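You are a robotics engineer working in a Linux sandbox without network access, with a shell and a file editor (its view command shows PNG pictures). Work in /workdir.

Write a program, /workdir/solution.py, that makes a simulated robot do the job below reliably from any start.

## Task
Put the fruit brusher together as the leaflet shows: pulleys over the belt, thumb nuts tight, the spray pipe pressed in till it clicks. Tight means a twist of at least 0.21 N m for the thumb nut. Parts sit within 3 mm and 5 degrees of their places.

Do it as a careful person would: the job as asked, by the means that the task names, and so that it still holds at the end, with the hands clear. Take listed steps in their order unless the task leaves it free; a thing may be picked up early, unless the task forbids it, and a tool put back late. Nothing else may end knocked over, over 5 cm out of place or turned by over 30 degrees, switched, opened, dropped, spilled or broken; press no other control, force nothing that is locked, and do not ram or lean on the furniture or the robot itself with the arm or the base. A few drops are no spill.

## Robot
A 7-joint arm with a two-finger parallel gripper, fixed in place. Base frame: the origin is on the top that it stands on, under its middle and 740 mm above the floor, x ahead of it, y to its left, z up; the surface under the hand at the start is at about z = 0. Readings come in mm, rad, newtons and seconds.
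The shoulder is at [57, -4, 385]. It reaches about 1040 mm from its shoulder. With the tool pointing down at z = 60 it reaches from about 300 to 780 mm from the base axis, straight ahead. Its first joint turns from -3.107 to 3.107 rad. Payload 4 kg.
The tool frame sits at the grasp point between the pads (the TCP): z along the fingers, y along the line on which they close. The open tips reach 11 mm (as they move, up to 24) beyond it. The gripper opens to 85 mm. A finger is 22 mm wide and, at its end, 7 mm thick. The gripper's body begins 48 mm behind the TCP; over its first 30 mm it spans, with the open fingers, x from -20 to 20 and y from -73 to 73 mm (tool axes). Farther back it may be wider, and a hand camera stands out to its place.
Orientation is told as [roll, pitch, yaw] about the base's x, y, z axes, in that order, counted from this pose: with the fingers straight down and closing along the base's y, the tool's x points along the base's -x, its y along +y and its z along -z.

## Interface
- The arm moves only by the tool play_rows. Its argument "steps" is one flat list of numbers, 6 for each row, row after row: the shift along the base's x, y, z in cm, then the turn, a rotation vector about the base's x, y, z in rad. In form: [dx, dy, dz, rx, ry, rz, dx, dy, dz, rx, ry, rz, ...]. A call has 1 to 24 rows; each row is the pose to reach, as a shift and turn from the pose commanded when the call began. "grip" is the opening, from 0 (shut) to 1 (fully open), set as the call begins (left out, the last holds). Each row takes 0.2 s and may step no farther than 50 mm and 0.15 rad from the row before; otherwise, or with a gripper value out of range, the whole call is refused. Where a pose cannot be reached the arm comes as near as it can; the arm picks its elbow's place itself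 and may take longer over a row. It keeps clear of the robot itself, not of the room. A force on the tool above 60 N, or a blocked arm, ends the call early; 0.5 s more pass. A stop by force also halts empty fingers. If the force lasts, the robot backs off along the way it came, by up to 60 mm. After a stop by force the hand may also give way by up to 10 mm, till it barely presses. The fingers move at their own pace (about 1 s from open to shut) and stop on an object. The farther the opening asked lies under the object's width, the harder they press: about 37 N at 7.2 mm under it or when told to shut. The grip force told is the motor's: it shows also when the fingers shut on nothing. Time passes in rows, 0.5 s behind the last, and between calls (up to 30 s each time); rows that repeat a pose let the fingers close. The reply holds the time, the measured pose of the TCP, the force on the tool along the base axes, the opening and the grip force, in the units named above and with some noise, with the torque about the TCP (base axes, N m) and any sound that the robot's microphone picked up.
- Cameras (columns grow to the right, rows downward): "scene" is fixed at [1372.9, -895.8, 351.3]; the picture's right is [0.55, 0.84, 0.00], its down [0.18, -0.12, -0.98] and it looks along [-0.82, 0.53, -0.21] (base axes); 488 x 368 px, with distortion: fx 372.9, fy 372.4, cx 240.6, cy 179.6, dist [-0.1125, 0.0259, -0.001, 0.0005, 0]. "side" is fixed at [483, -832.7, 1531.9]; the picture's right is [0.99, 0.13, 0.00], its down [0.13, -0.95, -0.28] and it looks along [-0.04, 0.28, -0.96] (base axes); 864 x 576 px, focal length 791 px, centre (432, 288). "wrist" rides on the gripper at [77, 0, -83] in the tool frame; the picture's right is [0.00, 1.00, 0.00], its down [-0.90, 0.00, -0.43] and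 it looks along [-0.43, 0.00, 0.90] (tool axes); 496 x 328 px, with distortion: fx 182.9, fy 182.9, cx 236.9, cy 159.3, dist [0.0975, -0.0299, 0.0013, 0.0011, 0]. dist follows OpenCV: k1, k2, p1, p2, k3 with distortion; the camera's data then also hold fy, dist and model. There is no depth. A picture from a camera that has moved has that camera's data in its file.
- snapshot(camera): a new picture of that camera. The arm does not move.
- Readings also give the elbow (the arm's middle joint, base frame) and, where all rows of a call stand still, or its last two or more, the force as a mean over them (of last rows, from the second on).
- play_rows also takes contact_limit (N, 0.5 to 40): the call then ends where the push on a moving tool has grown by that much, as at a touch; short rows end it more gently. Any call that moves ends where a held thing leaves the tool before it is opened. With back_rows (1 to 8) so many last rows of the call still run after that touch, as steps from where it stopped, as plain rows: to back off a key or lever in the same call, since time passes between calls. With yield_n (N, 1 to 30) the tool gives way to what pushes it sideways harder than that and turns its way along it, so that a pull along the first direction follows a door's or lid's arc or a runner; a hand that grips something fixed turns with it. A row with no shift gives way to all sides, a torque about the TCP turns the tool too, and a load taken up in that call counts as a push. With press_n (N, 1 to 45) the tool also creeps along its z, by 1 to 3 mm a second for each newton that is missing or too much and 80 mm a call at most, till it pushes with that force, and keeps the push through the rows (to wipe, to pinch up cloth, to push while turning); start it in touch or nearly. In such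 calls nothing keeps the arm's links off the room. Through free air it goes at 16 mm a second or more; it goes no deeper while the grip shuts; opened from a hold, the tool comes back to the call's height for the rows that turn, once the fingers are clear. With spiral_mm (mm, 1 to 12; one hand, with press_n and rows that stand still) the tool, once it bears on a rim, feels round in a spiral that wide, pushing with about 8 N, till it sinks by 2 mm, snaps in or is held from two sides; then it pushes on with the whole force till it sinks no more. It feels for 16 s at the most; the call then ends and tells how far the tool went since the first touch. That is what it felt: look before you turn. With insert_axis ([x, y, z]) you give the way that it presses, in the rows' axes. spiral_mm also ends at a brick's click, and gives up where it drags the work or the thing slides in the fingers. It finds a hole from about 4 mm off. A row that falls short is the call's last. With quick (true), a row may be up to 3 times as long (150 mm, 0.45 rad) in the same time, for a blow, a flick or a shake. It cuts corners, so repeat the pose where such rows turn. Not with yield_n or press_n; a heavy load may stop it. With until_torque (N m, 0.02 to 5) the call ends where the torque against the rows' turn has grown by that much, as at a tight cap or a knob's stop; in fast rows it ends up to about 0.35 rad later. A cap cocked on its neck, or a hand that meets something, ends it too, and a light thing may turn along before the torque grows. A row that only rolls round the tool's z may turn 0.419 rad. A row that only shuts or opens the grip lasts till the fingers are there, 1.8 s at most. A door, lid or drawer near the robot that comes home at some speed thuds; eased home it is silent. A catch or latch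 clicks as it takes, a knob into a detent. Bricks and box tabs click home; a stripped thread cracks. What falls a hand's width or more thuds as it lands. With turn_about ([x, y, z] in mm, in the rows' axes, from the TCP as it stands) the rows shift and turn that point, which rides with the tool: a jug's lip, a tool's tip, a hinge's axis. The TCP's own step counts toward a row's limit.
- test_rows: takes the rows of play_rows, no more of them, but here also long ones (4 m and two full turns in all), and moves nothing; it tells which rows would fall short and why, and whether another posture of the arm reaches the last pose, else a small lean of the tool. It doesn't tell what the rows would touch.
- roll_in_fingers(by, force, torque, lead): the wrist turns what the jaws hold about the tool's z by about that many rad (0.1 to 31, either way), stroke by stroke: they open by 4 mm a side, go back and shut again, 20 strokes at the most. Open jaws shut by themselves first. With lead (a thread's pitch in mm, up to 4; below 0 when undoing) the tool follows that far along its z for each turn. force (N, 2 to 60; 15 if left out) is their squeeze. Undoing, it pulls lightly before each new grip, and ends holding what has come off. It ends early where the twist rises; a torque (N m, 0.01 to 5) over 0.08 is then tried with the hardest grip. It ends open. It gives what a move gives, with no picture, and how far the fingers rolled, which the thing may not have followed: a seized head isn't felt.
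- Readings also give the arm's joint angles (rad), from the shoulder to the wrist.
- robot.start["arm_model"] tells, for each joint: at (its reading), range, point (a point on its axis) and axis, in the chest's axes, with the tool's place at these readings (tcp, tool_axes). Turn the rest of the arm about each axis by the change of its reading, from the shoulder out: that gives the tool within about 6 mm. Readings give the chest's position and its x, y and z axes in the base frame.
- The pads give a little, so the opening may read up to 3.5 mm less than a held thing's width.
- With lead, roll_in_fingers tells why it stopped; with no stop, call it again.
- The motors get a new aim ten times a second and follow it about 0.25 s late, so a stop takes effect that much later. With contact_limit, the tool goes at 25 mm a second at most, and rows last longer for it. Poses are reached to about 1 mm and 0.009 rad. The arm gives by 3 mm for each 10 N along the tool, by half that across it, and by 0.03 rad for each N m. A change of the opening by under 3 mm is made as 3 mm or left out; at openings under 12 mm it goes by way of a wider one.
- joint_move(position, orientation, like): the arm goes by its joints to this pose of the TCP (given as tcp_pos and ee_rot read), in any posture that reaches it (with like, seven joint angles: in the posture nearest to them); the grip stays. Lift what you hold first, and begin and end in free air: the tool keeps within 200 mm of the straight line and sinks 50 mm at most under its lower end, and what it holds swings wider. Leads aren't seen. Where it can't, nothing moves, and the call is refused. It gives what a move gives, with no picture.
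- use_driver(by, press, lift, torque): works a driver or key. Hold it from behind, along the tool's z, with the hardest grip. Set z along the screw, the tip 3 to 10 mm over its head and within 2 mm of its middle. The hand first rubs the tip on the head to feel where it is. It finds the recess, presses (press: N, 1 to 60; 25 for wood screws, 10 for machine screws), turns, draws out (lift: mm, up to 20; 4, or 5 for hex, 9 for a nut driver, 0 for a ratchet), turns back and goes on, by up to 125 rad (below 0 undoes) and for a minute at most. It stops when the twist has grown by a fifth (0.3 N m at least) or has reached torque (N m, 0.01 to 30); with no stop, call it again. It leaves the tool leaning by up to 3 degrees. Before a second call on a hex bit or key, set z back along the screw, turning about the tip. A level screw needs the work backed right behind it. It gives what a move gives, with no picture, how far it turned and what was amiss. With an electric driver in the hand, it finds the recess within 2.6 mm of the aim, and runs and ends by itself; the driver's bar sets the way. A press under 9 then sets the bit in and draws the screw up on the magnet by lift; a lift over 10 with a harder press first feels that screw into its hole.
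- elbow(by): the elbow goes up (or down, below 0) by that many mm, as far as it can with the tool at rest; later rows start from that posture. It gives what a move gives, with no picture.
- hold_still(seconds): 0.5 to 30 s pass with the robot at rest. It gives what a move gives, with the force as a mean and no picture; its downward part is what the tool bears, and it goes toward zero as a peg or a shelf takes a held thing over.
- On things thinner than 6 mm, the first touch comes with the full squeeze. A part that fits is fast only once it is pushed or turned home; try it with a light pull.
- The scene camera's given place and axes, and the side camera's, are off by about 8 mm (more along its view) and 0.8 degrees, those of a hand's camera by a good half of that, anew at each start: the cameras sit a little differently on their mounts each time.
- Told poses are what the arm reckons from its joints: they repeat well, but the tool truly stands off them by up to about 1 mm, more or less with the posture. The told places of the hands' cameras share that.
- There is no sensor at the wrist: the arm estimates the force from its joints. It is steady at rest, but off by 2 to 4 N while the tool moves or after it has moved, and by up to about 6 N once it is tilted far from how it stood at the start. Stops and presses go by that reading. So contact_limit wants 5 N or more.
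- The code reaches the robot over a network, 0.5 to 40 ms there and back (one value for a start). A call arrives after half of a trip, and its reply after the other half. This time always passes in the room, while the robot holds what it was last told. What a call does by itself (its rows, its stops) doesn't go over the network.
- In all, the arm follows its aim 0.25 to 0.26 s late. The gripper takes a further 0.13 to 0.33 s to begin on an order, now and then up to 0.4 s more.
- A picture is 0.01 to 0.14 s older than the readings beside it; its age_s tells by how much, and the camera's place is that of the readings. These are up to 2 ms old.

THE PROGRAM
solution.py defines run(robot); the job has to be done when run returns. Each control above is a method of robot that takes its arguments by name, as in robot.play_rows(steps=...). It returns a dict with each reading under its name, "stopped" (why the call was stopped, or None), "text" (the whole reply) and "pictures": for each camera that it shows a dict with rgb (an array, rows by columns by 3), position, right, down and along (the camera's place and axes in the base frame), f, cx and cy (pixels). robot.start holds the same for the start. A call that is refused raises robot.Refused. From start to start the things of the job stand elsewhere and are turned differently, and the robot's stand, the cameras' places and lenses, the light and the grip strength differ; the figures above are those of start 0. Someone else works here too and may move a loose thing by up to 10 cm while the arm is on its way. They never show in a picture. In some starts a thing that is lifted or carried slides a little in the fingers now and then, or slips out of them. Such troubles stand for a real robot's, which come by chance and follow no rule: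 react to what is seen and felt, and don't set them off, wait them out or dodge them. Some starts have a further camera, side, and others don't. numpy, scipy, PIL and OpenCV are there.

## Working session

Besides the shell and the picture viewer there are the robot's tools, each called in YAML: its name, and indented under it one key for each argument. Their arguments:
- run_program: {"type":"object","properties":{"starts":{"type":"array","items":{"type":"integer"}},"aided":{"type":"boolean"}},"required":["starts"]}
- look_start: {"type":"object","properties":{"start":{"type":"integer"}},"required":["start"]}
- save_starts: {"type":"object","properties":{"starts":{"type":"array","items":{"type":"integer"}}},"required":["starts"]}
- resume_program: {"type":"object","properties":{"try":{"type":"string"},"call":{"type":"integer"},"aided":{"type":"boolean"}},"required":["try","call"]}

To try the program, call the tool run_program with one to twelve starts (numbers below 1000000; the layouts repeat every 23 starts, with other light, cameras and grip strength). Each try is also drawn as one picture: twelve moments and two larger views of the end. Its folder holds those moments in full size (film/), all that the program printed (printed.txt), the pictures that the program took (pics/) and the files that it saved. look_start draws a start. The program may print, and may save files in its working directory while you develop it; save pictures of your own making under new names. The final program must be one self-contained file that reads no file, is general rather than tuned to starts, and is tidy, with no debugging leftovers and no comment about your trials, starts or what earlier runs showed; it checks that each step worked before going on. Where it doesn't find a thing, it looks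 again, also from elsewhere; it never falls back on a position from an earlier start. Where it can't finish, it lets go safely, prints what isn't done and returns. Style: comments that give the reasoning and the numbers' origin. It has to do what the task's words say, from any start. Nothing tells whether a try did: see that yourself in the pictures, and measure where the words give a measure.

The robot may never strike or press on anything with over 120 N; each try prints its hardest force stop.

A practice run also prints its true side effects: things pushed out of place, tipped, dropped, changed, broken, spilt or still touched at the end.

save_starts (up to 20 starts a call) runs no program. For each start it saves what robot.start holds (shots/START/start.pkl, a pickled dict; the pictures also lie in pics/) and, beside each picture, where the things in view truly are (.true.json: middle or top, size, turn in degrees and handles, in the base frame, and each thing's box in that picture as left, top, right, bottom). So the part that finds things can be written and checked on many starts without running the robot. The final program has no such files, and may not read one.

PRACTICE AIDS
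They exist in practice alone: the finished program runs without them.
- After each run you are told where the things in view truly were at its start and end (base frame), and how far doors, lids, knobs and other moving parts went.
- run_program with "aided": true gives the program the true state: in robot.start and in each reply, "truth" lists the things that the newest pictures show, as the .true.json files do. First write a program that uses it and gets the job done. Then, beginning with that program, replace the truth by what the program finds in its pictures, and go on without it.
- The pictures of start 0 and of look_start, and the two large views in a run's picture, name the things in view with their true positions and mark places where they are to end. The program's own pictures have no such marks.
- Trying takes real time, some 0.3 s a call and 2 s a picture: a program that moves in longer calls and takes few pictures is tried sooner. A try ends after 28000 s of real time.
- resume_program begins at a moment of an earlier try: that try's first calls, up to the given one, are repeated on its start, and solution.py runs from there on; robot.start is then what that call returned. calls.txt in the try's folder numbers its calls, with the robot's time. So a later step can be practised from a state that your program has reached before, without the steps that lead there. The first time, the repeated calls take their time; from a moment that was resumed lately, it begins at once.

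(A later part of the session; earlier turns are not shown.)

run_program:
  starts: [115,117,124,130,135,136,133,116]

```text
start 115: the program ran to its end; ended at 44 s after 34 calls; force stops 0; side effects: none; picture: runs/014_start115/film.png
truly, at the start (base frame, mm): bearing block middle [647.0, -196.0, 15.0], turned 0.0 degrees; bearing block middle [663.0, -290.0, 15.0], turned 92.0 degrees; bearing block middle [943.0, -180.0, 15.0], turned 85.0 degrees; bearing block middle [539.0, -172.0, 15.0], turned 97.0 degrees; bearing block middle [685.0, -474.0, 15.0], turned -48.0 degrees; bearing block middle [810.0, -343.0, 15.0], turned 80.0 degrees; bearing block middle [617.0, -149.0, 15.0], turned -167.0 degrees; bearing block middle [622.0, -443.0, 15.0], turned -168.0 degrees; brush roller middle [163.0, -314.0, 33.0], turned -12.0 degrees; brush roller middle [11.0, -282.0, 33.0], turned -12.0 degrees; sponge roller middle [240.0, -330.0, 33.0], turned -12.0 degrees; sponge roller middle [87.0, -298.0, 33.0], turned -12.0 degrees; clamp bar middle [460.0, -524.0, 8.0], turned -175.0 degrees; clamp bar middle [741.0, -528.0, 8.0], turned 177.0 degrees; thumb nut middle [33.0, -490.0, 12.0], turned -55.0 degrees; thumb nut middle [251.0, -564.0, 12.0], turned -53.0 degrees
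truly, at the end (base frame, mm): bearing block middle [647.0, -196.0, 15.0], turned 0.0 degrees; bearing block middle [663.0, -290.0, 15.0], turned 92.0 degrees; bearing block middle [943.0, -180.0, 15.0], turned 85.0 degrees; bearing block middle [539.0, -172.0, 15.0], turned 97.0 degrees; bearing block middle [685.0, -474.0, 15.0], turned -48.0 degrees; bearing block middle [810.0, -343.0, 15.0], turned 80.0 degrees; bearing block middle [617.0, -149.0, 15.0], turned -167.0 degrees; bearing block middle [622.0, -443.0, 15.0], turned -168.0 degrees; brush roller middle [163.0, -314.0, 33.0], turned -12.0 degrees; brush roller middle [11.0, -282.0, 33.0], turned -12.0 degrees; sponge roller middle [240.0, -330.0, 33.0], turned -12.0 degrees; sponge roller middle [87.0, -298.0, 33.0], turned -12.0 degrees; clamp bar middle [460.0, -524.0, 8.0], turned -175.0 degrees; clamp bar middle [741.0, -528.0, 8.0], turned 177.0 degrees; thumb nut middle [33.0, -490.0, 12.0], turned -55.0 degrees; thumb nut middle [251.0, -564.0, 12.0], turned -53.0 degrees
16 [ 459.9 -334.1   -1.1] [ 2.2 -2.5 -0.9] 2 []

start 117: the program ran to its end; ended at 45 s after 34 calls; force stops 0; side effects: none; picture: runs/014_start117/film.png
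truly, at the start (base frame, mm): bearing block middle [584.0, 306.0, 15.0], turned 98.0 degrees; bearing block middle [537.0, 268.0, 15.0], turned -74.0 degrees; bearing block middle [515.0, 329.0, 15.0], turned -150.0 degrees; bearing block middle [659.0, 189.0, 15.0], turned 111.0 degrees; bearing block middle [852.0, 430.0, 15.0], turned 17.0 degrees; bearing block middle [815.0, 172.0, 15.0], turned -60.0 degrees; bearing block middle [372.0, 193.0, 15.0], turned -88.0 degrees; bearing block middle [620.0, 240.0, 15.0], turned 27.0 degrees; brush roller middle [324.0, -174.0, 33.0], turned 43.0 degrees; brush roller middle [211.0, -280.0, 33.0], turned 43.0 degrees; sponge roller middle [381.0, -120.0, 33.0], turned 43.0 degrees; sponge roller middle [268.0, -227.0, 33.0], turned 43.0 degrees; clamp bar middle [643.0, -13.0, 8.0], turned -124.0 degrees; clamp bar middle [719.0, 304.0, 8.0], turned -42.0 degrees; thumb nut middle [226.0, 29.0, 12.0], turned -55.0 degrees; thumb nut middle [525.0, -120.0, 12.0], turned 178.0 degrees
truly, at the end (base frame, mm): bearing block middle [584.0, 306.0, 15.0], turned 98.0 degrees; bearing block middle [537.0, 268.0, 15.0], turned -74.0 degrees; bearing block middle [515.0, 329.0, 15.0], turned -150.0 degrees; bearing block middle [659.0, 189.0, 15.0], turned 111.0 degrees; bearing block middle [852.0, 430.0, 15.0], turned 17.0 degrees; bearing block middle [815.0, 172.0, 15.0], turned -60.0 degrees; bearing block middle [372.0, 193.0, 15.0], turned -88.0 degrees; bearing block middle [620.0, 240.0, 15.0], turned 27.0 degrees; brush roller middle [324.0, -174.0, 33.0], turned 43.0 degrees; brush roller middle [211.0, -280.0, 33.0], turned 43.0 degrees; sponge roller middle [381.0, -120.0, 33.0], turned 43.0 degrees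; sponge roller middle [268.0, -227.0, 33.0], turned 43.0 degrees; clamp bar middle [643.0, -13.0, 8.0], turned -124.0 degrees; clamp bar middle [719.0, 304.0, 8.0], turned -42.0 degrees; thumb nut middle [226.0, 29.0, 12.0], turned -55.0 degrees; thumb nut middle [525.0, -120.0, 12.0], turned 178.0 degrees
16 [494.1  86.5  -3.1] [-1.3  0.5  1.9] 2 []

start 124: the program ran to its end; ended at 47 s after 34 calls; force stops 0; side effects: none; picture: runs/014_start124/film.png
truly, at the start (base frame, mm): bearing block middle [412.0, 434.0, 15.0], turned -180.0 degrees; bearing block middle [168.0, 317.0, 15.0], turned -97.0 degrees; bearing block middle [-87.0, 421.0, 15.0], turned -147.0 degrees; bearing block middle [221.0, 339.0, 15.0], turned 159.0 degrees; bearing block middle [219.0, 206.0, 15.0], turned -114.0 degrees; bearing block middle [223.0, 149.0, 15.0], turned 178.0 degrees; bearing block middle [124.0, 333.0, 15.0], turned 117.0 degrees; bearing block middle [55.0, 328.0, 15.0], turned -47.0 degrees; brush roller middle [706.0, 265.0, 33.0], turned -165.0 degrees; brush roller middle [857.0, 305.0, 33.0], turned -165.0 degrees; sponge roller middle [630.0, 245.0, 33.0], turned -165.0 degrees; sponge roller middle [781.0, 285.0, 33.0], turned -165.0 degrees; clamp bar middle [490.0, 526.0, 8.0], turned 4.0 degrees; clamp bar middle [196.0, 487.0, 8.0], turned -173.0 degrees; thumb nut middle [427.0, 106.0, 12.0], turned -161.0 degrees; thumb nut middle [587.0, 454.0, 12.0], turned -56.0 degrees
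truly, at the end (base frame, mm): bearing block middle [412.0, 434.0, 15.0], turned -180.0 degrees; bearing block middle [168.0, 317.0, 15.0], turned -97.0 degrees; bearing block middle [-87.0, 421.0, 15.0], turned -147.0 degrees; bearing block middle [221.0, 339.0, 15.0], turned 159.0 degrees; bearing block middle [219.0, 206.0, 15.0], turned -114.0 degrees; bearing block middle [223.0, 149.0, 15.0], turned 178.0 degrees; bearing block middle [124.0, 333.0, 15.0], turned 117.0 degrees; bearing block middle [55.0, 328.0, 15.0], turned -47.0 degrees; brush roller middle [706.0, 265.0, 33.0], turned -165.0 degrees; brush roller middle [857.0, 305.0, 33.0], turned -165.0 degrees; sponge roller middle [630.0, 245.0, 33.0], turned -165.0 degrees; sponge roller middle [781.0, 285.0, 33.0], turned -165.0 degrees; clamp bar middle [490.0, 526.0, 8.0], turned 4.0 degrees; clamp bar middle [196.0, 487.0, 8.0], turned -173.0 degrees; thumb nut middle [427.0, 106.0, 12.0], turned -161.0 degrees; thumb nut middle [587.0, 454.0, 12.0], turned -56.0 degrees
16 [391.3 279.4  -1.8] [ 1.4  1.8 -4.9] 3 []

start 130: the program ran to its end; ended at 45 s after 34 calls; force stops 0; side effects: none; picture: runs/014_start130/film.png
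truly, at the start (base frame, mm): bearing block middle [638.0, 450.0, 15.0], turned -173.0 degrees; bearing block middle [913.0, 469.0, 15.0], turned -59.0 degrees; bearing block middle [594.0, 364.0, 15.0], turned 21.0 degrees; bearing block middle [751.0, 191.0, 15.0], turned 11.0 degrees; bearing block middle [840.0, 96.0, 15.0], turned 115.0 degrees; bearing block middle [734.0, 278.0, 15.0], turned -2.0 degrees; bearing block middle [675.0, 287.0, 15.0], turned -162.0 degrees; bearing block middle [938.0, 377.0, 15.0], turned -127.0 degrees; brush roller middle [340.0, -85.0, 33.0], turned 61.0 degrees; brush roller middle [263.0, -221.0, 33.0], turned 61.0 degrees; sponge roller middle [378.0, -17.0, 33.0], turned 61.0 degrees; sponge roller middle [301.0, -153.0, 33.0], turned 61.0 degrees; clamp bar middle [663.0, 13.0, 8.0], turned 60.0 degrees; clamp bar middle [845.0, 185.0, 8.0], turned 52.0 degrees; thumb nut middle [568.0, -148.0, 12.0], turned -32.0 degrees; thumb nut middle [534.0, -207.0, 12.0], turned 103.0 degrees
truly, at the end (base frame, mm): bearing block middle [638.0, 450.0, 15.0], turned -173.0 degrees; bearing block middle [913.0, 469.0, 15.0], turned -59.0 degrees; bearing block middle [594.0, 364.0, 15.0], turned 21.0 degrees; bearing block middle [751.0, 191.0, 15.0], turned 11.0 degrees; bearing block middle [840.0, 96.0, 15.0], turned 115.0 degrees; bearing block middle [734.0, 278.0, 15.0], turned -2.0 degrees; bearing block middle [675.0, 287.0, 15.0], turned -162.0 degrees; bearing block middle [938.0, 377.0, 15.0], turned -127.0 degrees; brush roller middle [340.0, -85.0, 33.0], turned 61.0 degrees; brush roller middle [263.0, -221.0, 33.0], turned 61.0 degrees; sponge roller middle [378.0, -17.0, 33.0], turned 61.0 degrees; sponge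 roller middle [301.0, -153.0, 33.0], turned 61.0 degrees; clamp bar middle [663.0, 13.0, 8.0], turned 60.0 degrees; clamp bar middle [845.0, 185.0, 8.0], turned 52.0 degrees; thumb nut middle [568.0, -148.0, 12.0], turned -32.0 degrees; thumb nut middle [534.0, -207.0, 12.0], turned 103.0 degrees
16 [561.1 160.4  -0.7] [-1.1 -2.9 -1.3] 2 []

start 135: the program ran to its end; ended at 45 s after 34 calls; force stops 0; side effects: none; picture: runs/014_start135/film.png
truly, at the start (base frame, mm): bearing block middle [637.0, -68.0, 15.0], turned 37.0 degrees; bearing block middle [602.0, 245.0, 15.0], turned -125.0 degrees; bearing block middle [719.0, 287.0, 15.0], turned 49.0 degrees; bearing block middle [559.0, 400.0, 15.0], turned -4.0 degrees; bearing block middle [839.0, 441.0, 15.0], turned 17.0 degrees; bearing block middle [710.0, 222.0, 15.0], turned 141.0 degrees; bearing block middle [650.0, 233.0, 15.0], turned 67.0 degrees; bearing block middle [610.0, 305.0, 15.0], turned -30.0 degrees; brush roller middle [220.0, -122.0, 33.0], turned 67.0 degrees; brush roller middle [159.0, -266.0, 33.0], turned 67.0 degrees; sponge roller middle [251.0, -51.0, 33.0], turned 67.0 degrees; sponge roller middle [190.0, -194.0, 33.0], turned 67.0 degrees; clamp bar middle [621.0, -16.0, 8.0], turned 47.0 degrees; clamp bar middle [822.0, 136.0, 8.0], turned 25.0 degrees; thumb nut middle [479.0, -209.0, 12.0], turned 93.0 degrees; thumb nut middle [374.0, -253.0, 12.0], turned -173.0 degrees
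truly, at the end (base frame, mm): bearing block middle [637.0, -68.0, 15.0], turned 37.0 degrees; bearing block middle [602.0, 245.0, 15.0], turned -125.0 degrees; bearing block middle [719.0, 287.0, 15.0], turned 49.0 degrees; bearing block middle [559.0, 400.0, 15.0], turned -4.0 degrees; bearing block middle [839.0, 441.0, 15.0], turned 17.0 degrees; bearing block middle [710.0, 222.0, 15.0], turned 141.0 degrees; bearing block middle [650.0, 233.0, 15.0], turned 67.0 degrees; bearing block middle [610.0, 305.0, 15.0], turned -30.0 degrees; brush roller middle [220.0, -122.0, 33.0], turned 67.0 degrees; brush roller middle [159.0, -266.0, 33.0], turned 67.0 degrees; sponge roller middle [251.0, -51.0, 33.0], turned 67.0 degrees; sponge roller middle [190.0, -194.0, 33.0], turned 67.0 degrees; clamp bar middle [621.0, -16.0, 8.0], turned 47.0 degrees; clamp bar middle [822.0, 136.0, 8.0], turned 25.0 degrees; thumb nut middle [479.0, -209.0, 12.0], turned 93.0 degrees; thumb nut middle [374.0, -253.0, 12.0], turned -173.0 degrees
16 [496.3  85.    0.6] [ 0.2  0.3 -2.5] 2 []

start 136: the program ran to its end; ended at 44 s after 34 calls; force stops 0; side effects: none; picture: runs/014_start136/film.png
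truly, at the start (base frame, mm): bearing block middle [521.0, 283.0, 15.0], turned 22.0 degrees; bearing block middle [784.0, 410.0, 15.0], turned -112.0 degrees; bearing block middle [902.0, 328.0, 15.0], turned -35.0 degrees; bearing block middle [717.0, 44.0, 15.0], turned 89.0 degrees; bearing block middle [700.0, 197.0, 15.0], turned -80.0 degrees; bearing block middle [816.0, 485.0, 15.0], turned 4.0 degrees; bearing block middle [668.0, 250.0, 15.0], turned 144.0 degrees; bearing block middle [559.0, 314.0, 15.0], turned 45.0 degrees; brush roller middle [305.0, -112.0, 33.0], turned 47.0 degrees; brush roller middle [199.0, -226.0, 33.0], turned 47.0 degrees; sponge roller middle [358.0, -55.0, 33.0], turned 47.0 degrees; sponge roller middle [252.0, -169.0, 33.0], turned 47.0 degrees; clamp bar middle [681.0, -56.0, 8.0], turned 47.0 degrees; clamp bar middle [876.0, 104.0, 8.0], turned -144.0 degrees; thumb nut middle [675.0, -144.0, 12.0], turned -21.0 degrees; thumb nut middle [601.0, -190.0, 12.0], turned -125.0 degrees
truly, at the end (base frame, mm): bearing block middle [521.0, 283.0, 15.0], turned 22.0 degrees; bearing block middle [784.0, 410.0, 15.0], turned -112.0 degrees; bearing block middle [902.0, 328.0, 15.0], turned -35.0 degrees; bearing block middle [717.0, 44.0, 15.0], turned 89.0 degrees; bearing block middle [700.0, 197.0, 15.0], turned -80.0 degrees; bearing block middle [816.0, 485.0, 15.0], turned 4.0 degrees; bearing block middle [668.0, 250.0, 15.0], turned 144.0 degrees; bearing block middle [559.0, 314.0, 15.0], turned 45.0 degrees; brush roller middle [305.0, -112.0, 33.0], turned 47.0 degrees; brush roller middle [199.0, -226.0, 33.0], turned 47.0 degrees; sponge roller middle [358.0, -55.0, 33.0], turned 47.0 degrees; sponge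 roller middle [252.0, -169.0, 33.0], turned 47.0 degrees; clamp bar middle [681.0, -56.0, 8.0], turned 47.0 degrees; clamp bar middle [876.0, 104.0, 8.0], turned -144.0 degrees; thumb nut middle [675.0, -144.0, 12.0], turned -21.0 degrees; thumb nut middle [601.0, -190.0, 12.0], turned -125.0 degrees
16 [562.5  88.6  -0.7] [-1.2  0.2 -3.5] 2 []

start 133: the program ran to its end; ended at 45 s after 34 calls; force stops 0; side effects: none; picture: runs/014_start133/film.png
truly, at the start (base frame, mm): bearing block middle [756.0, -280.0, 15.0], turned 142.0 degrees; bearing block middle [936.0, -399.0, 15.0], turned -11.0 degrees; bearing block middle [613.0, -73.0, 15.0], turned 156.0 degrees; bearing block middle [563.0, -68.0, 15.0], turned 38.0 degrees; bearing block middle [664.0, -146.0, 15.0], turned 3.0 degrees; bearing block middle [756.0, -330.0, 15.0], turned -57.0 degrees; bearing block middle [742.0, -222.0, 15.0], turned -41.0 degrees; bearing block middle [459.0, -79.0, 15.0], turned 91.0 degrees; brush roller middle [154.0, -253.0, 33.0], turned 4.0 degrees; brush roller middle [-2.0, -263.0, 33.0], turned 4.0 degrees; sponge roller middle [232.0, -248.0, 33.0], turned 4.0 degrees; sponge roller middle [76.0, -258.0, 33.0], turned 4.0 degrees; clamp bar middle [406.0, -453.0, 8.0], turned 4.0 degrees; clamp bar middle [633.0, -358.0, 8.0], turned 71.0 degrees; thumb nut middle [492.0, -395.0, 12.0], turned 140.0 degrees; thumb nut middle [135.0, -453.0, 12.0], turned 68.0 degrees
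truly, at the end (base frame, mm): bearing block middle [756.0, -280.0, 15.0], turned 142.0 degrees; bearing block middle [936.0, -399.0, 15.0], turned -11.0 degrees; bearing block middle [613.0, -73.0, 15.0], turned 156.0 degrees; bearing block middle [563.0, -68.0, 15.0], turned 38.0 degrees; bearing block middle [664.0, -146.0, 15.0], turned 3.0 degrees; bearing block middle [756.0, -330.0, 15.0], turned -57.0 degrees; bearing block middle [742.0, -222.0, 15.0], turned -41.0 degrees; bearing block middle [459.0, -79.0, 15.0], turned 91.0 degrees; brush roller middle [154.0, -253.0, 33.0], turned 4.0 degrees; brush roller middle [-2.0, -263.0, 33.0], turned 4.0 degrees; sponge roller middle [232.0, -248.0, 33.0], turned 4.0 degrees; sponge roller middle [76.0, -258.0, 33.0], turned 4.0 degrees; clamp bar middle [406.0, -453.0, 8.0], turned 4.0 degrees; clamp bar middle [633.0, -358.0, 8.0], turned 71.0 degrees; thumb nut middle [492.0, -395.0, 12.0], turned 140.0 degrees; thumb nut middle [135.0, -453.0, 12.0], turned 68.0 degrees
16 [ 459.2 -235.3   -0.7] [2.4 3.  4.5] 2 []

start 116: the program ran to its end; ended at 44 s after 34 calls; force stops 0; side effects: none; picture: runs/014_start116/film.png
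truly, at the start (base frame, mm): bearing block middle [583.0, 310.0, 15.0], turned -65.0 degrees; bearing block middle [671.0, 11.0, 15.0], turned -152.0 degrees; bearing block middle [790.0, 19.0, 15.0], turned 159.0 degrees; bearing block middle [723.0, 326.0, 15.0], turned -125.0 degrees; bearing block middle [805.0, 200.0, 15.0], turned -176.0 degrees; bearing block middle [707.0, 173.0, 15.0], turned 138.0 degrees; bearing block middle [664.0, 390.0, 15.0], turned 57.0 degrees; bearing block middle [667.0, 316.0, 15.0], turned 166.0 degrees; brush roller middle [336.0, -128.0, 33.0], turned 50.0 degrees; brush roller middle [236.0, -248.0, 33.0], turned 50.0 degrees; sponge roller middle [385.0, -68.0, 33.0], turned 50.0 degrees; sponge roller middle [286.0, -188.0, 33.0], turned 50.0 degrees; clamp bar middle [665.0, -57.0, 8.0], turned 47.0 degrees; clamp bar middle [858.0, 160.0, 8.0], turned -133.0 degrees; thumb nut middle [759.0, -34.0, 12.0], turned 32.0 degrees; thumb nut middle [512.0, -217.0, 12.0], turned -168.0 degrees
truly, at the end (base frame, mm): bearing block middle [583.0, 310.0, 15.0], turned -65.0 degrees; bearing block middle [671.0, 11.0, 15.0], turned -152.0 degrees; bearing block middle [790.0, 19.0, 15.0], turned 159.0 degrees; bearing block middle [723.0, 326.0, 15.0], turned -125.0 degrees; bearing block middle [805.0, 200.0, 15.0], turned -176.0 degrees; bearing block middle [707.0, 173.0, 15.0], turned 138.0 degrees; bearing block middle [664.0, 390.0, 15.0], turned 57.0 degrees; bearing block middle [667.0, 316.0, 15.0], turned 166.0 degrees; brush roller middle [336.0, -128.0, 33.0], turned 50.0 degrees; brush roller middle [236.0, -248.0, 33.0], turned 50.0 degrees; sponge roller middle [385.0, -68.0, 33.0], turned 50.0 degrees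; sponge roller middle [286.0, -188.0, 33.0], turned 50.0 degrees; clamp bar middle [665.0, -57.0, 8.0], turned 47.0 degrees; clamp bar middle [858.0, 160.0, 8.0], turned -133.0 degrees; thumb nut middle [759.0, -34.0, 12.0], turned 32.0 degrees; thumb nut middle [512.0, -217.0, 12.0], turned -168.0 degrees
16 [562.7  88.7  -0.6] [ 1.5 -1.5  0.8] 2 []
```

```bash
cd /workdir; ls -la --time-style=full-iso runs/014*/rec.pkl | cut -c20-
```

```text
agent 3962947 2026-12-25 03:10:49.045792540 +0000 runs/014_start115/rec.pkl
agent 3880111 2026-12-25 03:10:48.665581538 +0000 runs/014_start116/rec.pkl
agent 4459327 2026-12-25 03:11:09.855403744 +0000 runs/014_start117/rec.pkl
agent 3865949 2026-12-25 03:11:13.165915962 +0000 runs/014_start124/rec.pkl
agent 3901420 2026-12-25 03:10:47.831976056 +0000 runs/014_start130/rec.pkl
agent 3890800 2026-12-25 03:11:10.008488534 +0000 runs/014_start133/rec.pkl
agent 4278350 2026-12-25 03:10:49.860063933 +0000 runs/014_start135/rec.pkl
agent 3771759 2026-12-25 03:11:11.141038494 +0000 runs/014_start136/rec.pkl
```

```bash
cd /workdir; ls; ls src dev; wc -l src/*.py; cat src/a_geometry.py src/b_arm.py
```

```text
dev
mont.py
pics
runs
shots
solution.py
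src
start0
v
dev:
S.py
ba1.py
build.py
cam.py
e1.py
e2.py
e3.py
e4.py
e5.py
e6.py
fitdim.py
fp.pkl
he006.npy
k1.py
lay.py
m1.py
m2.py
m3.py
m3b.py
m4.py
r_survey.py
rec.py
show.py
t1.py
t2.py
vis.py
xlib.py

src:
a_geometry.py
b_arm.py
c_camera.py
d_shapes.py
e_finding.py
f_planning.py
g_job.py
  183 src/a_geometry.py
  220 src/b_arm.py
  215 src/c_camera.py
  185 src/d_shapes.py
  158 src/e_finding.py
   65 src/f_planning.py
   75 src/g_job.py
 1101 total
"""Put the fruit brusher together as its leaflet shows.

Everything is found with the hand camera: colour gives a rough place, and a fit of
the thing's edges gives its pose.  The frame is screwed down and its shape is known,
so it also serves to calibrate the camera's mount.  Each part is looked at again just
before it is gripped, measured in the fingers against the frame just before it goes
in, and looked at once more after it is let go.

Units are mm, rad, N and N m.  Poses are 4 x 4 matrices in the base frame.  The sizes
of the parts and of the hand were measured in close-up pictures.
"""
import functools
import itertools
import math

import cv2
import numpy as np
from scipy.spatial.transform import Rotation

X, Y, Z = np.eye(3)
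DEG = math.pi / 180


class Setback(Exception):
    """An attempt failed in a way that a new look and a new attempt may mend."""


class GiveUp(Exception):
    """The job cannot go on."""


# ---------------------------------------------------------------------------- geometry

def unit(v):
    v = np.asarray(v, float)
    return v / np.linalg.norm(v, axis=-1, keepdims=True)


def wrap(angle, period=2 * math.pi):
    return (angle + period / 2) % period - period / 2


def rot(vector):
    return cv2.Rodrigues(np.asarray(vector, float))[0]


def rotvec(matrix):
    return Rotation.from_matrix(matrix[:3, :3]).as_rotvec()


def pose(position=(0, 0, 0), axes=np.eye(3)):
    result = np.eye(4)
    result[:3, :3], result[:3, 3] = axes, position
    return result


def shift(x, y, z):
    return pose((x, y, z))


def turn(axis, angle):
    return pose(axes=rot(axis * angle))


def upright(x, y, z, yaw):
    return pose((x, y, z), rot(Z * yaw))


def inverse(a):
    return pose(-a[:3, 3] @ a[:3, :3], a[:3, :3].T)


def apply(a, points):
    return np.asarray(points, float) @ a[:3, :3].T + a[:3, 3]


def orthonormal(axes):
    u, _, v = np.linalg.svd(axes)
    return u @ v


def yaw_of(a):
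    return math.atan2(a[1, 0], a[0, 0])


def apart(a, b):
    """Distance and angle between two poses."""
    cosine = (np.sum(a[:3, :3] * b[:3, :3]) - 1) / 2
    return np.linalg.norm(a[:3, 3] - b[:3, 3]), math.acos(np.clip(cosine, -1, 1))


def straight(a, b, step=45.0, step_angle=0.14):
    """Poses on the straight way from a (left out) to b."""
    distance, angle = apart(a, b)
    count = max(1, math.ceil(max(distance / step, angle / step_angle)))
    way, twist = b[:3, 3] - a[:3, 3], rotvec(b @ inverse(a))
    return [pose(a[:3, 3] + way * t, rot(twist * t) @ a[:3, :3])
            for t in np.arange(1, count + 1) / count]


def box(xs, ys, zs):
    """A solid as (pose, half sizes, is it round): a box between these bounds."""
    bounds = np.array([xs, ys, zs], float)
    return pose(bounds.mean(1)), np.ptp(bounds, axis=1) / 2, False


def rod(a, b, radius):
    """A solid cylinder from a to b."""
    a, b = np.array(a, float), np.array(b, float)
    along = unit(b - a)
    across = unit(np.cross(along, X if abs(along[0]) < 0.9 else Y))
    axes = np.column_stack([across, np.cross(along, across), along])
    return pose((a + b) / 2, axes), np.array([radius, radius, np.linalg.norm(b - a) / 2]), True


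def moved(a, solids):
    return [(a @ place, half, is_round) for place, half, is_round in solids]


def skin(solids, step):
    """Points on the surfaces of the solids, at most about `step` apart."""
    result = []
    for place, half, is_round in solids:
        ticks = [np.linspace(-h, h, math.ceil(2 * h / step) + 1) for h in half]
        points = np.array(list(itertools.product(*ticks)))
        points = points[(np.abs(points) > half - 1e-6).any(1)]
        if is_round:
            radius = np.hypot(points[:, 0], points[:, 1])
            points[:, :2] *= np.minimum(1, half[0] / np.maximum(radius, 1e-6))[:, None]
        result.append(apply(place, points))
    return np.concatenate(result)


class Solids:
    """Many boxes and cylinders, for tests of clearance and of what hides what."""

    def __init__(self, solids):
        self.centre = np.array([s[0][:3, 3] for s in solids])
        self.axes = np.array([s[0][:3, :3] for s in solids])
        self.half = np.array([s[1] for s in solids])
        self.round = np.array([s[2] for s in solids])
        self.extent = np.einsum("mij,mj->mi", np.abs(self.axes), self.half)

    def near(self, low, high):
        return np.flatnonzero(((self.centre + self.extent > low)
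                               & (self.centre - self.extent < high)).all(1))

    def clearance(self, points, most=25.0):
        """Least distance of the points from the solids: below 0 inside, `most` at most."""
        least = most
        for i in self.near(points.min(0) - most, points.max(0) + most):
            out = np.abs((points - self.centre[i]) @ self.axes[i])
            if self.round[i]:
                out[:, 0] = np.hypot(out[:, 0], out[:, 1])
                out[:, 1] = 0
            out -= self.half[i]
            worst = np.maximum(np.maximum(out[:, 0], out[:, 1]), out[:, 2])
            if worst.min() < 0:
                least = min(least, worst.min())
            elif worst.min() < least:
                least = min(least, np.linalg.norm(np.maximum(out[worst < least], 0), axis=1).min())
        return least

    def hide(self, points, eye, shrink=0.4):
        """Which points the solids hide from the eye.  Shrunk, they spare their own edges."""
        hidden = np.zeros(len(points), bool)
        if len(points) == 0:
            return hidden
        for i in self.near(np.minimum(points.min(0), eye), np.maximum(points.max(0), eye)):
            origin = (eye - self.centre[i]) @ self.axes[i]
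            ray = (points - eye) @ self.axes[i] + 1e-9
            half = self.half[i] - shrink
            a, b = (-half - origin) / ray, (half - origin) / ray
            enter, leave = np.minimum(a, b), np.maximum(a, b)
            if self.round[i]:
                square = (ray[:, :2] ** 2).sum(1)
                middle = -(ray[:, :2] @ origin[:2]) / square
                spread = middle ** 2 - (origin[:2] @ origin[:2] - half[0] ** 2) / square
                spread = np.sqrt(np.maximum(spread, 0))
                enter[:, :2], leave[:, :2] = (middle - spread)[:, None], (middle + spread)[:, None]
            enter, leave = enter.max(1), leave.min(1)
            hidden |= (leave > np.maximum(enter, 0)) & (enter < 1)
        return hidden


# --------------------------------------------------------------------------- the robot

DOWN = np.diag([-1.0, 1.0, -1.0])  # the tool's axes when roll, pitch and yaw are 0
OPEN = 85.0                        # the widest opening
SHOULDER = np.array([60.0, 0.0, 385.0])
WRIST = 309.5                      # from the TCP back to the middle of the wrist
ARM_SPAN = 730.0                   # upper arm 421 plus forearm 314, short of dead straight
EASY_POSTURE = np.array([0.0, 0.5, 0.0, 1.4, 0.0, 1.2, 0.0])  # elbow up, wrist unwound

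# The robot's own stand: foot, plate, the arm's column, and a pole with its flange.
STAND = [rod((15, 0, 0), (15, 0, 62), 138), box((-92, 123), (-120, 214), (60, 103)),
         rod((60, 0, 100), (60, 0, 430), 48), rod((-50, 167, 100), (-50, 167, 1300), 28),
         rod((-50, 167, 100), (-50, 167, 118), 46)]


def finger_tip(opening):
    """How far the tips reach beyond the TCP: they swing on links 57.5 long."""
    return math.sqrt(57.5 ** 2 - (opening / 2 - 5.7) ** 2) - 33.0


def finger_solids(opening):
    """Both fingers in the tool's frame: pad, its backing, and the widening knuckle."""
    tip, inner = finger_tip(opening), opening / 2
    layers = [(11, 0, 7, 0, 37), (8, 7, 11, 6, 37), (14, 0, 22, 37, 47), (19.5, 0, 31, 47, 60)]
    return [box((-x, x), (side * (inner + near), side * (inner + far)), (tip - low, tip - high))
            for x, near, far, low, high in layers for side in (-1, 1)]


def body_solids(opening):
    """The rest of the hand: links, palm, barrel, camera, its counterpart, wrist module."""
    outer = min(opening / 2 + 40, 73)
    links = [box((-20, 20), (side * opening / 2, side * outer), (finger_tip(opening) - 60, -56))
             for side in (-1, 1)]
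    return links + [box((-20, 20), (-40, 40), (-48, -56)), box((-20, 20), (-69, 69), (-56, -93)),
                    rod((0, 0, -93), (0, 0, -250), 40), box((66, 99), (-15, 15), (-118, -79)),
                    box((-58, -36), (-22, 22), (-121, -82)), box((30, 78), (-48, 48), (-170, -137))]


@functools.lru_cache(maxsize=None)
def hand_points(opening):
    """Points on the hand, close enough on the fingers that no pin fits between them."""
    return np.concatenate([skin(finger_solids(opening), 6), skin(body_solids(opening), 11)])


def polar(tool):
    """A tool pose as bearing, radius and height about the first joint, twist and lean.

    The twist is 0 with the camera on the outer side, where the last joint is near 0.
    """
    x, y, z = tool[:3, 3] - SHOULDER * [1, 1, 0]
    bearing = math.atan2(y, x)
    axes = rot(Z * -bearing) @ tool[:3, :3]
    lean = np.cross(-Z, axes[:, 2])
    sine = np.linalg.norm(lean)
    lean *= math.atan2(sine, -axes[2, 2]) / max(sine, 1e-9)
    return np.array([bearing, math.hypot(x, y), z, yaw_of(rot(-lean) @ axes), lean[0], lean[1]])


def from_polar(values):
    bearing, radius, z, twist, lean_x, lean_y = values
    axes = rot(Z * bearing) @ rot([lean_x, lean_y, 0]) @ rot(Z * (twist + math.pi)) @ DOWN
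    return pose((SHOULDER[0] + radius * math.cos(bearing), radius * math.sin(bearing), z), axes)


def wrist_span(tool):
    return np.linalg.norm(tool[:3, 3] - WRIST * tool[:3, 2] - SHOULDER)


class Kinematics:
    """Foresees the joint angles along a path, and with them where the arm's links go."""

    def __init__(self, start):
        model = start["arm_model"]
        chest = pose(start["chest position"], np.array(start["chest axes"]).T)
        self.at = np.array(model["at"])
        self.low, self.high = np.array(model["range"]).T + [[0.06], [-0.06]]
        self.points = apply(chest, model["point"])
        self.axes = unit(model["axis"]) @ chest[:3, :3].T
        self.tool = chest @ pose(model["tcp"], orthonormal(np.array(model["tool_axes"]).T))

    def forward(self, joints):
        """The tool's pose, and each joint's point and axis."""
        matrix, offset = np.eye(3), np.zeros(3)
        points, axes = np.empty((7, 3)), np.empty((7, 3))
        for i, change in enumerate(joints - self.at):
            points[i], axes[i] = matrix @ self.points[i] + offset, matrix @ self.axes[i]
            matrix = matrix @ rot(self.axes[i] * change)
            offset = points[i] - matrix @ self.points[i]
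        return pose(offset, matrix) @ self.tool, points, axes

    def solve(self, joints, goal):
        """The joints at a nearby pose, moved as little as may be, as the arm does; or None."""
        for _ in range(10):
            tool, points, axes = self.forward(joints)
            error = np.r_[(goal[:3, 3] - tool[:3, 3]) / 1000,
                          cv2.Rodrigues(goal[:3, :3] @ tool[:3, :3].T)[0].ravel()]
            if np.abs(error).max() < 0.001:
                return joints
            jacobian = np.r_[np.cross(axes, tool[:3, 3] - points).T / 1000, axes.T]
            for _ in range(2):  # the second time without the joints that would pass their ends
                step = jacobian.T @ np.linalg.solve(jacobian @ jacobian.T + 1e-5 * np.eye(6), error)
                stuck = (((joints <= self.low) & (step < 0)) | ((joints >= self.high) & (step > 0)))
                if not stuck.any():
                    break
                jacobian[:, stuck] = 0
            step *= min(1, 0.3 / max(np.abs(step).max(), 1e-9))
            joints = np.clip(joints + step, self.low, self.high)
        return None

    def link_points(self, joints):
        """Middles of balls (radius LINK_RADIUS) that cover the upper arm, forearm and wrist."""
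        _, points, _ = self.forward(joints)
        shoulder, elbow, wrist, flange = points[[1, 3, 5, 6]]
        return np.r_[np.linspace(shoulder, elbow, 12)[4:], np.linspace(elbow, wrist, 9),
                     np.linspace(wrist, flange, 6)[:2]]


LINK_RADIUS = 50.0


class Arm:
    """Moves the robot and keeps count of its commanded pose, which the rows start from."""

    def __init__(self, robot):
        self.robot = robot
        self.kinematics = Kinematics(robot.start)
        self.heard = []
        self.read(robot.start)
        self.aim = self.tool
        self.opening = self.width

    def read(self, reply):
        self.reply = reply
        axes = Rotation.from_euler("xyz", reply["ee_rot"]).as_matrix() @ DOWN
        self.tool = pose(reply["tcp_pos"], axes)
        self.joints = np.array(reply["joint angles"], float)
        self.width = reply["grip_width"]
        self.heard += [line for line in reply["text"].splitlines() if line.startswith("heard")]

    def play(self, path, **options):
        """Run the poses as rows.  Gives why the call stopped, or None."""
        for first in range(0, len(path), 24):
            rows = path[first:first + 24]
            steps = [np.r_[(row[:3, 3] - self.aim[:3, 3]) / 10, rotvec(row @ inverse(self.aim))]
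                     for row in rows]
            self.read(self.robot.play_rows(steps=np.ravel(steps).tolist(), **options))
            why = self.reply["stopped"]
            if not why and "out of reach" in self.reply["text"]:
                why = "out of reach"
            if why:
                self.aim = self.tool
                return why
            self.aim = rows[-1]
        return None

    def follow(self, path):
        """Go along a path through free air and come to rest at its end."""
        why = self.play(path + path[-1:])
        if why:
            raise Setback(why)
        # In free air the tool rests within 1 mm of its aim, so more is an error of count.
        distance, angle = apart(self.tool, self.aim)
        if distance > 1.5 or angle > 0.015:
            self.aim = self.tool

    def go(self, goal, step=45.0):
        self.follow(straight(self.aim, goal, step))

    def feel(self, path, force):
        """Go slowly along a path; True if a touch of that force ended it early."""
        why = self.play(path, contact_limit=force)
        if why and "force on the tool" not in why:
            raise Setback(why)
        return bool(why)

    def grip(self, opening):
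        self.opening = opening
        self.play([self.aim], grip=opening / OPEN)

    def ease_posture(self):
        """Bring the elbow up and the joints away from their ends, with the tool high and free."""
        like = EASY_POSTURE + np.eye(7)[0] * polar(self.aim)[0]
        like[6] = self.twist()
        angles = Rotation.from_matrix(self.aim[:3, :3] @ DOWN).as_euler("xyz")
        try:
            self.read(self.robot.joint_move(position=self.aim[:3, 3].tolist(),
                                            orientation=angles.tolist(), like=like.tolist()))
        except self.robot.Refused as refusal:
            raise Setback(str(refusal))
        self.aim = self.tool

    def twist(self):
        return unwound_twist(self.aim, self.joints)


def unwound_twist(tool, joints):
    """The polar twist, counted on past half a turn on the side where the last joint is."""
    return joints[6] + wrap(polar(tool)[3] - joints[6])


def swing(start, joints, goal, rise):
    """A path round the first joint from start to goal, arching `rise` over the direct one."""
    a, b = polar(start), polar(goal)
    a[3] = unwound_twist(start, joints)
    t = np.linspace(0, 1, 81)
    values = a + t[:, None] * (b - a)
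    if rise:
        # Straight up, over at one height, and straight down.
        values[:, 2] = max(a[2], b[2]) + rise
    dense = [from_polar(v) for v in values]
    if rise:
        dense = straight(start, dense[0], 9) + dense + straight(dense[-1], goal, 9)
    path, last = [], start
    for here, then in zip(dense, dense[1:] + [None]):
        if then is None or np.any(np.array(apart(last, then)) > (47, 0.145)):
            path.append(here)
            last = here
    return path
```

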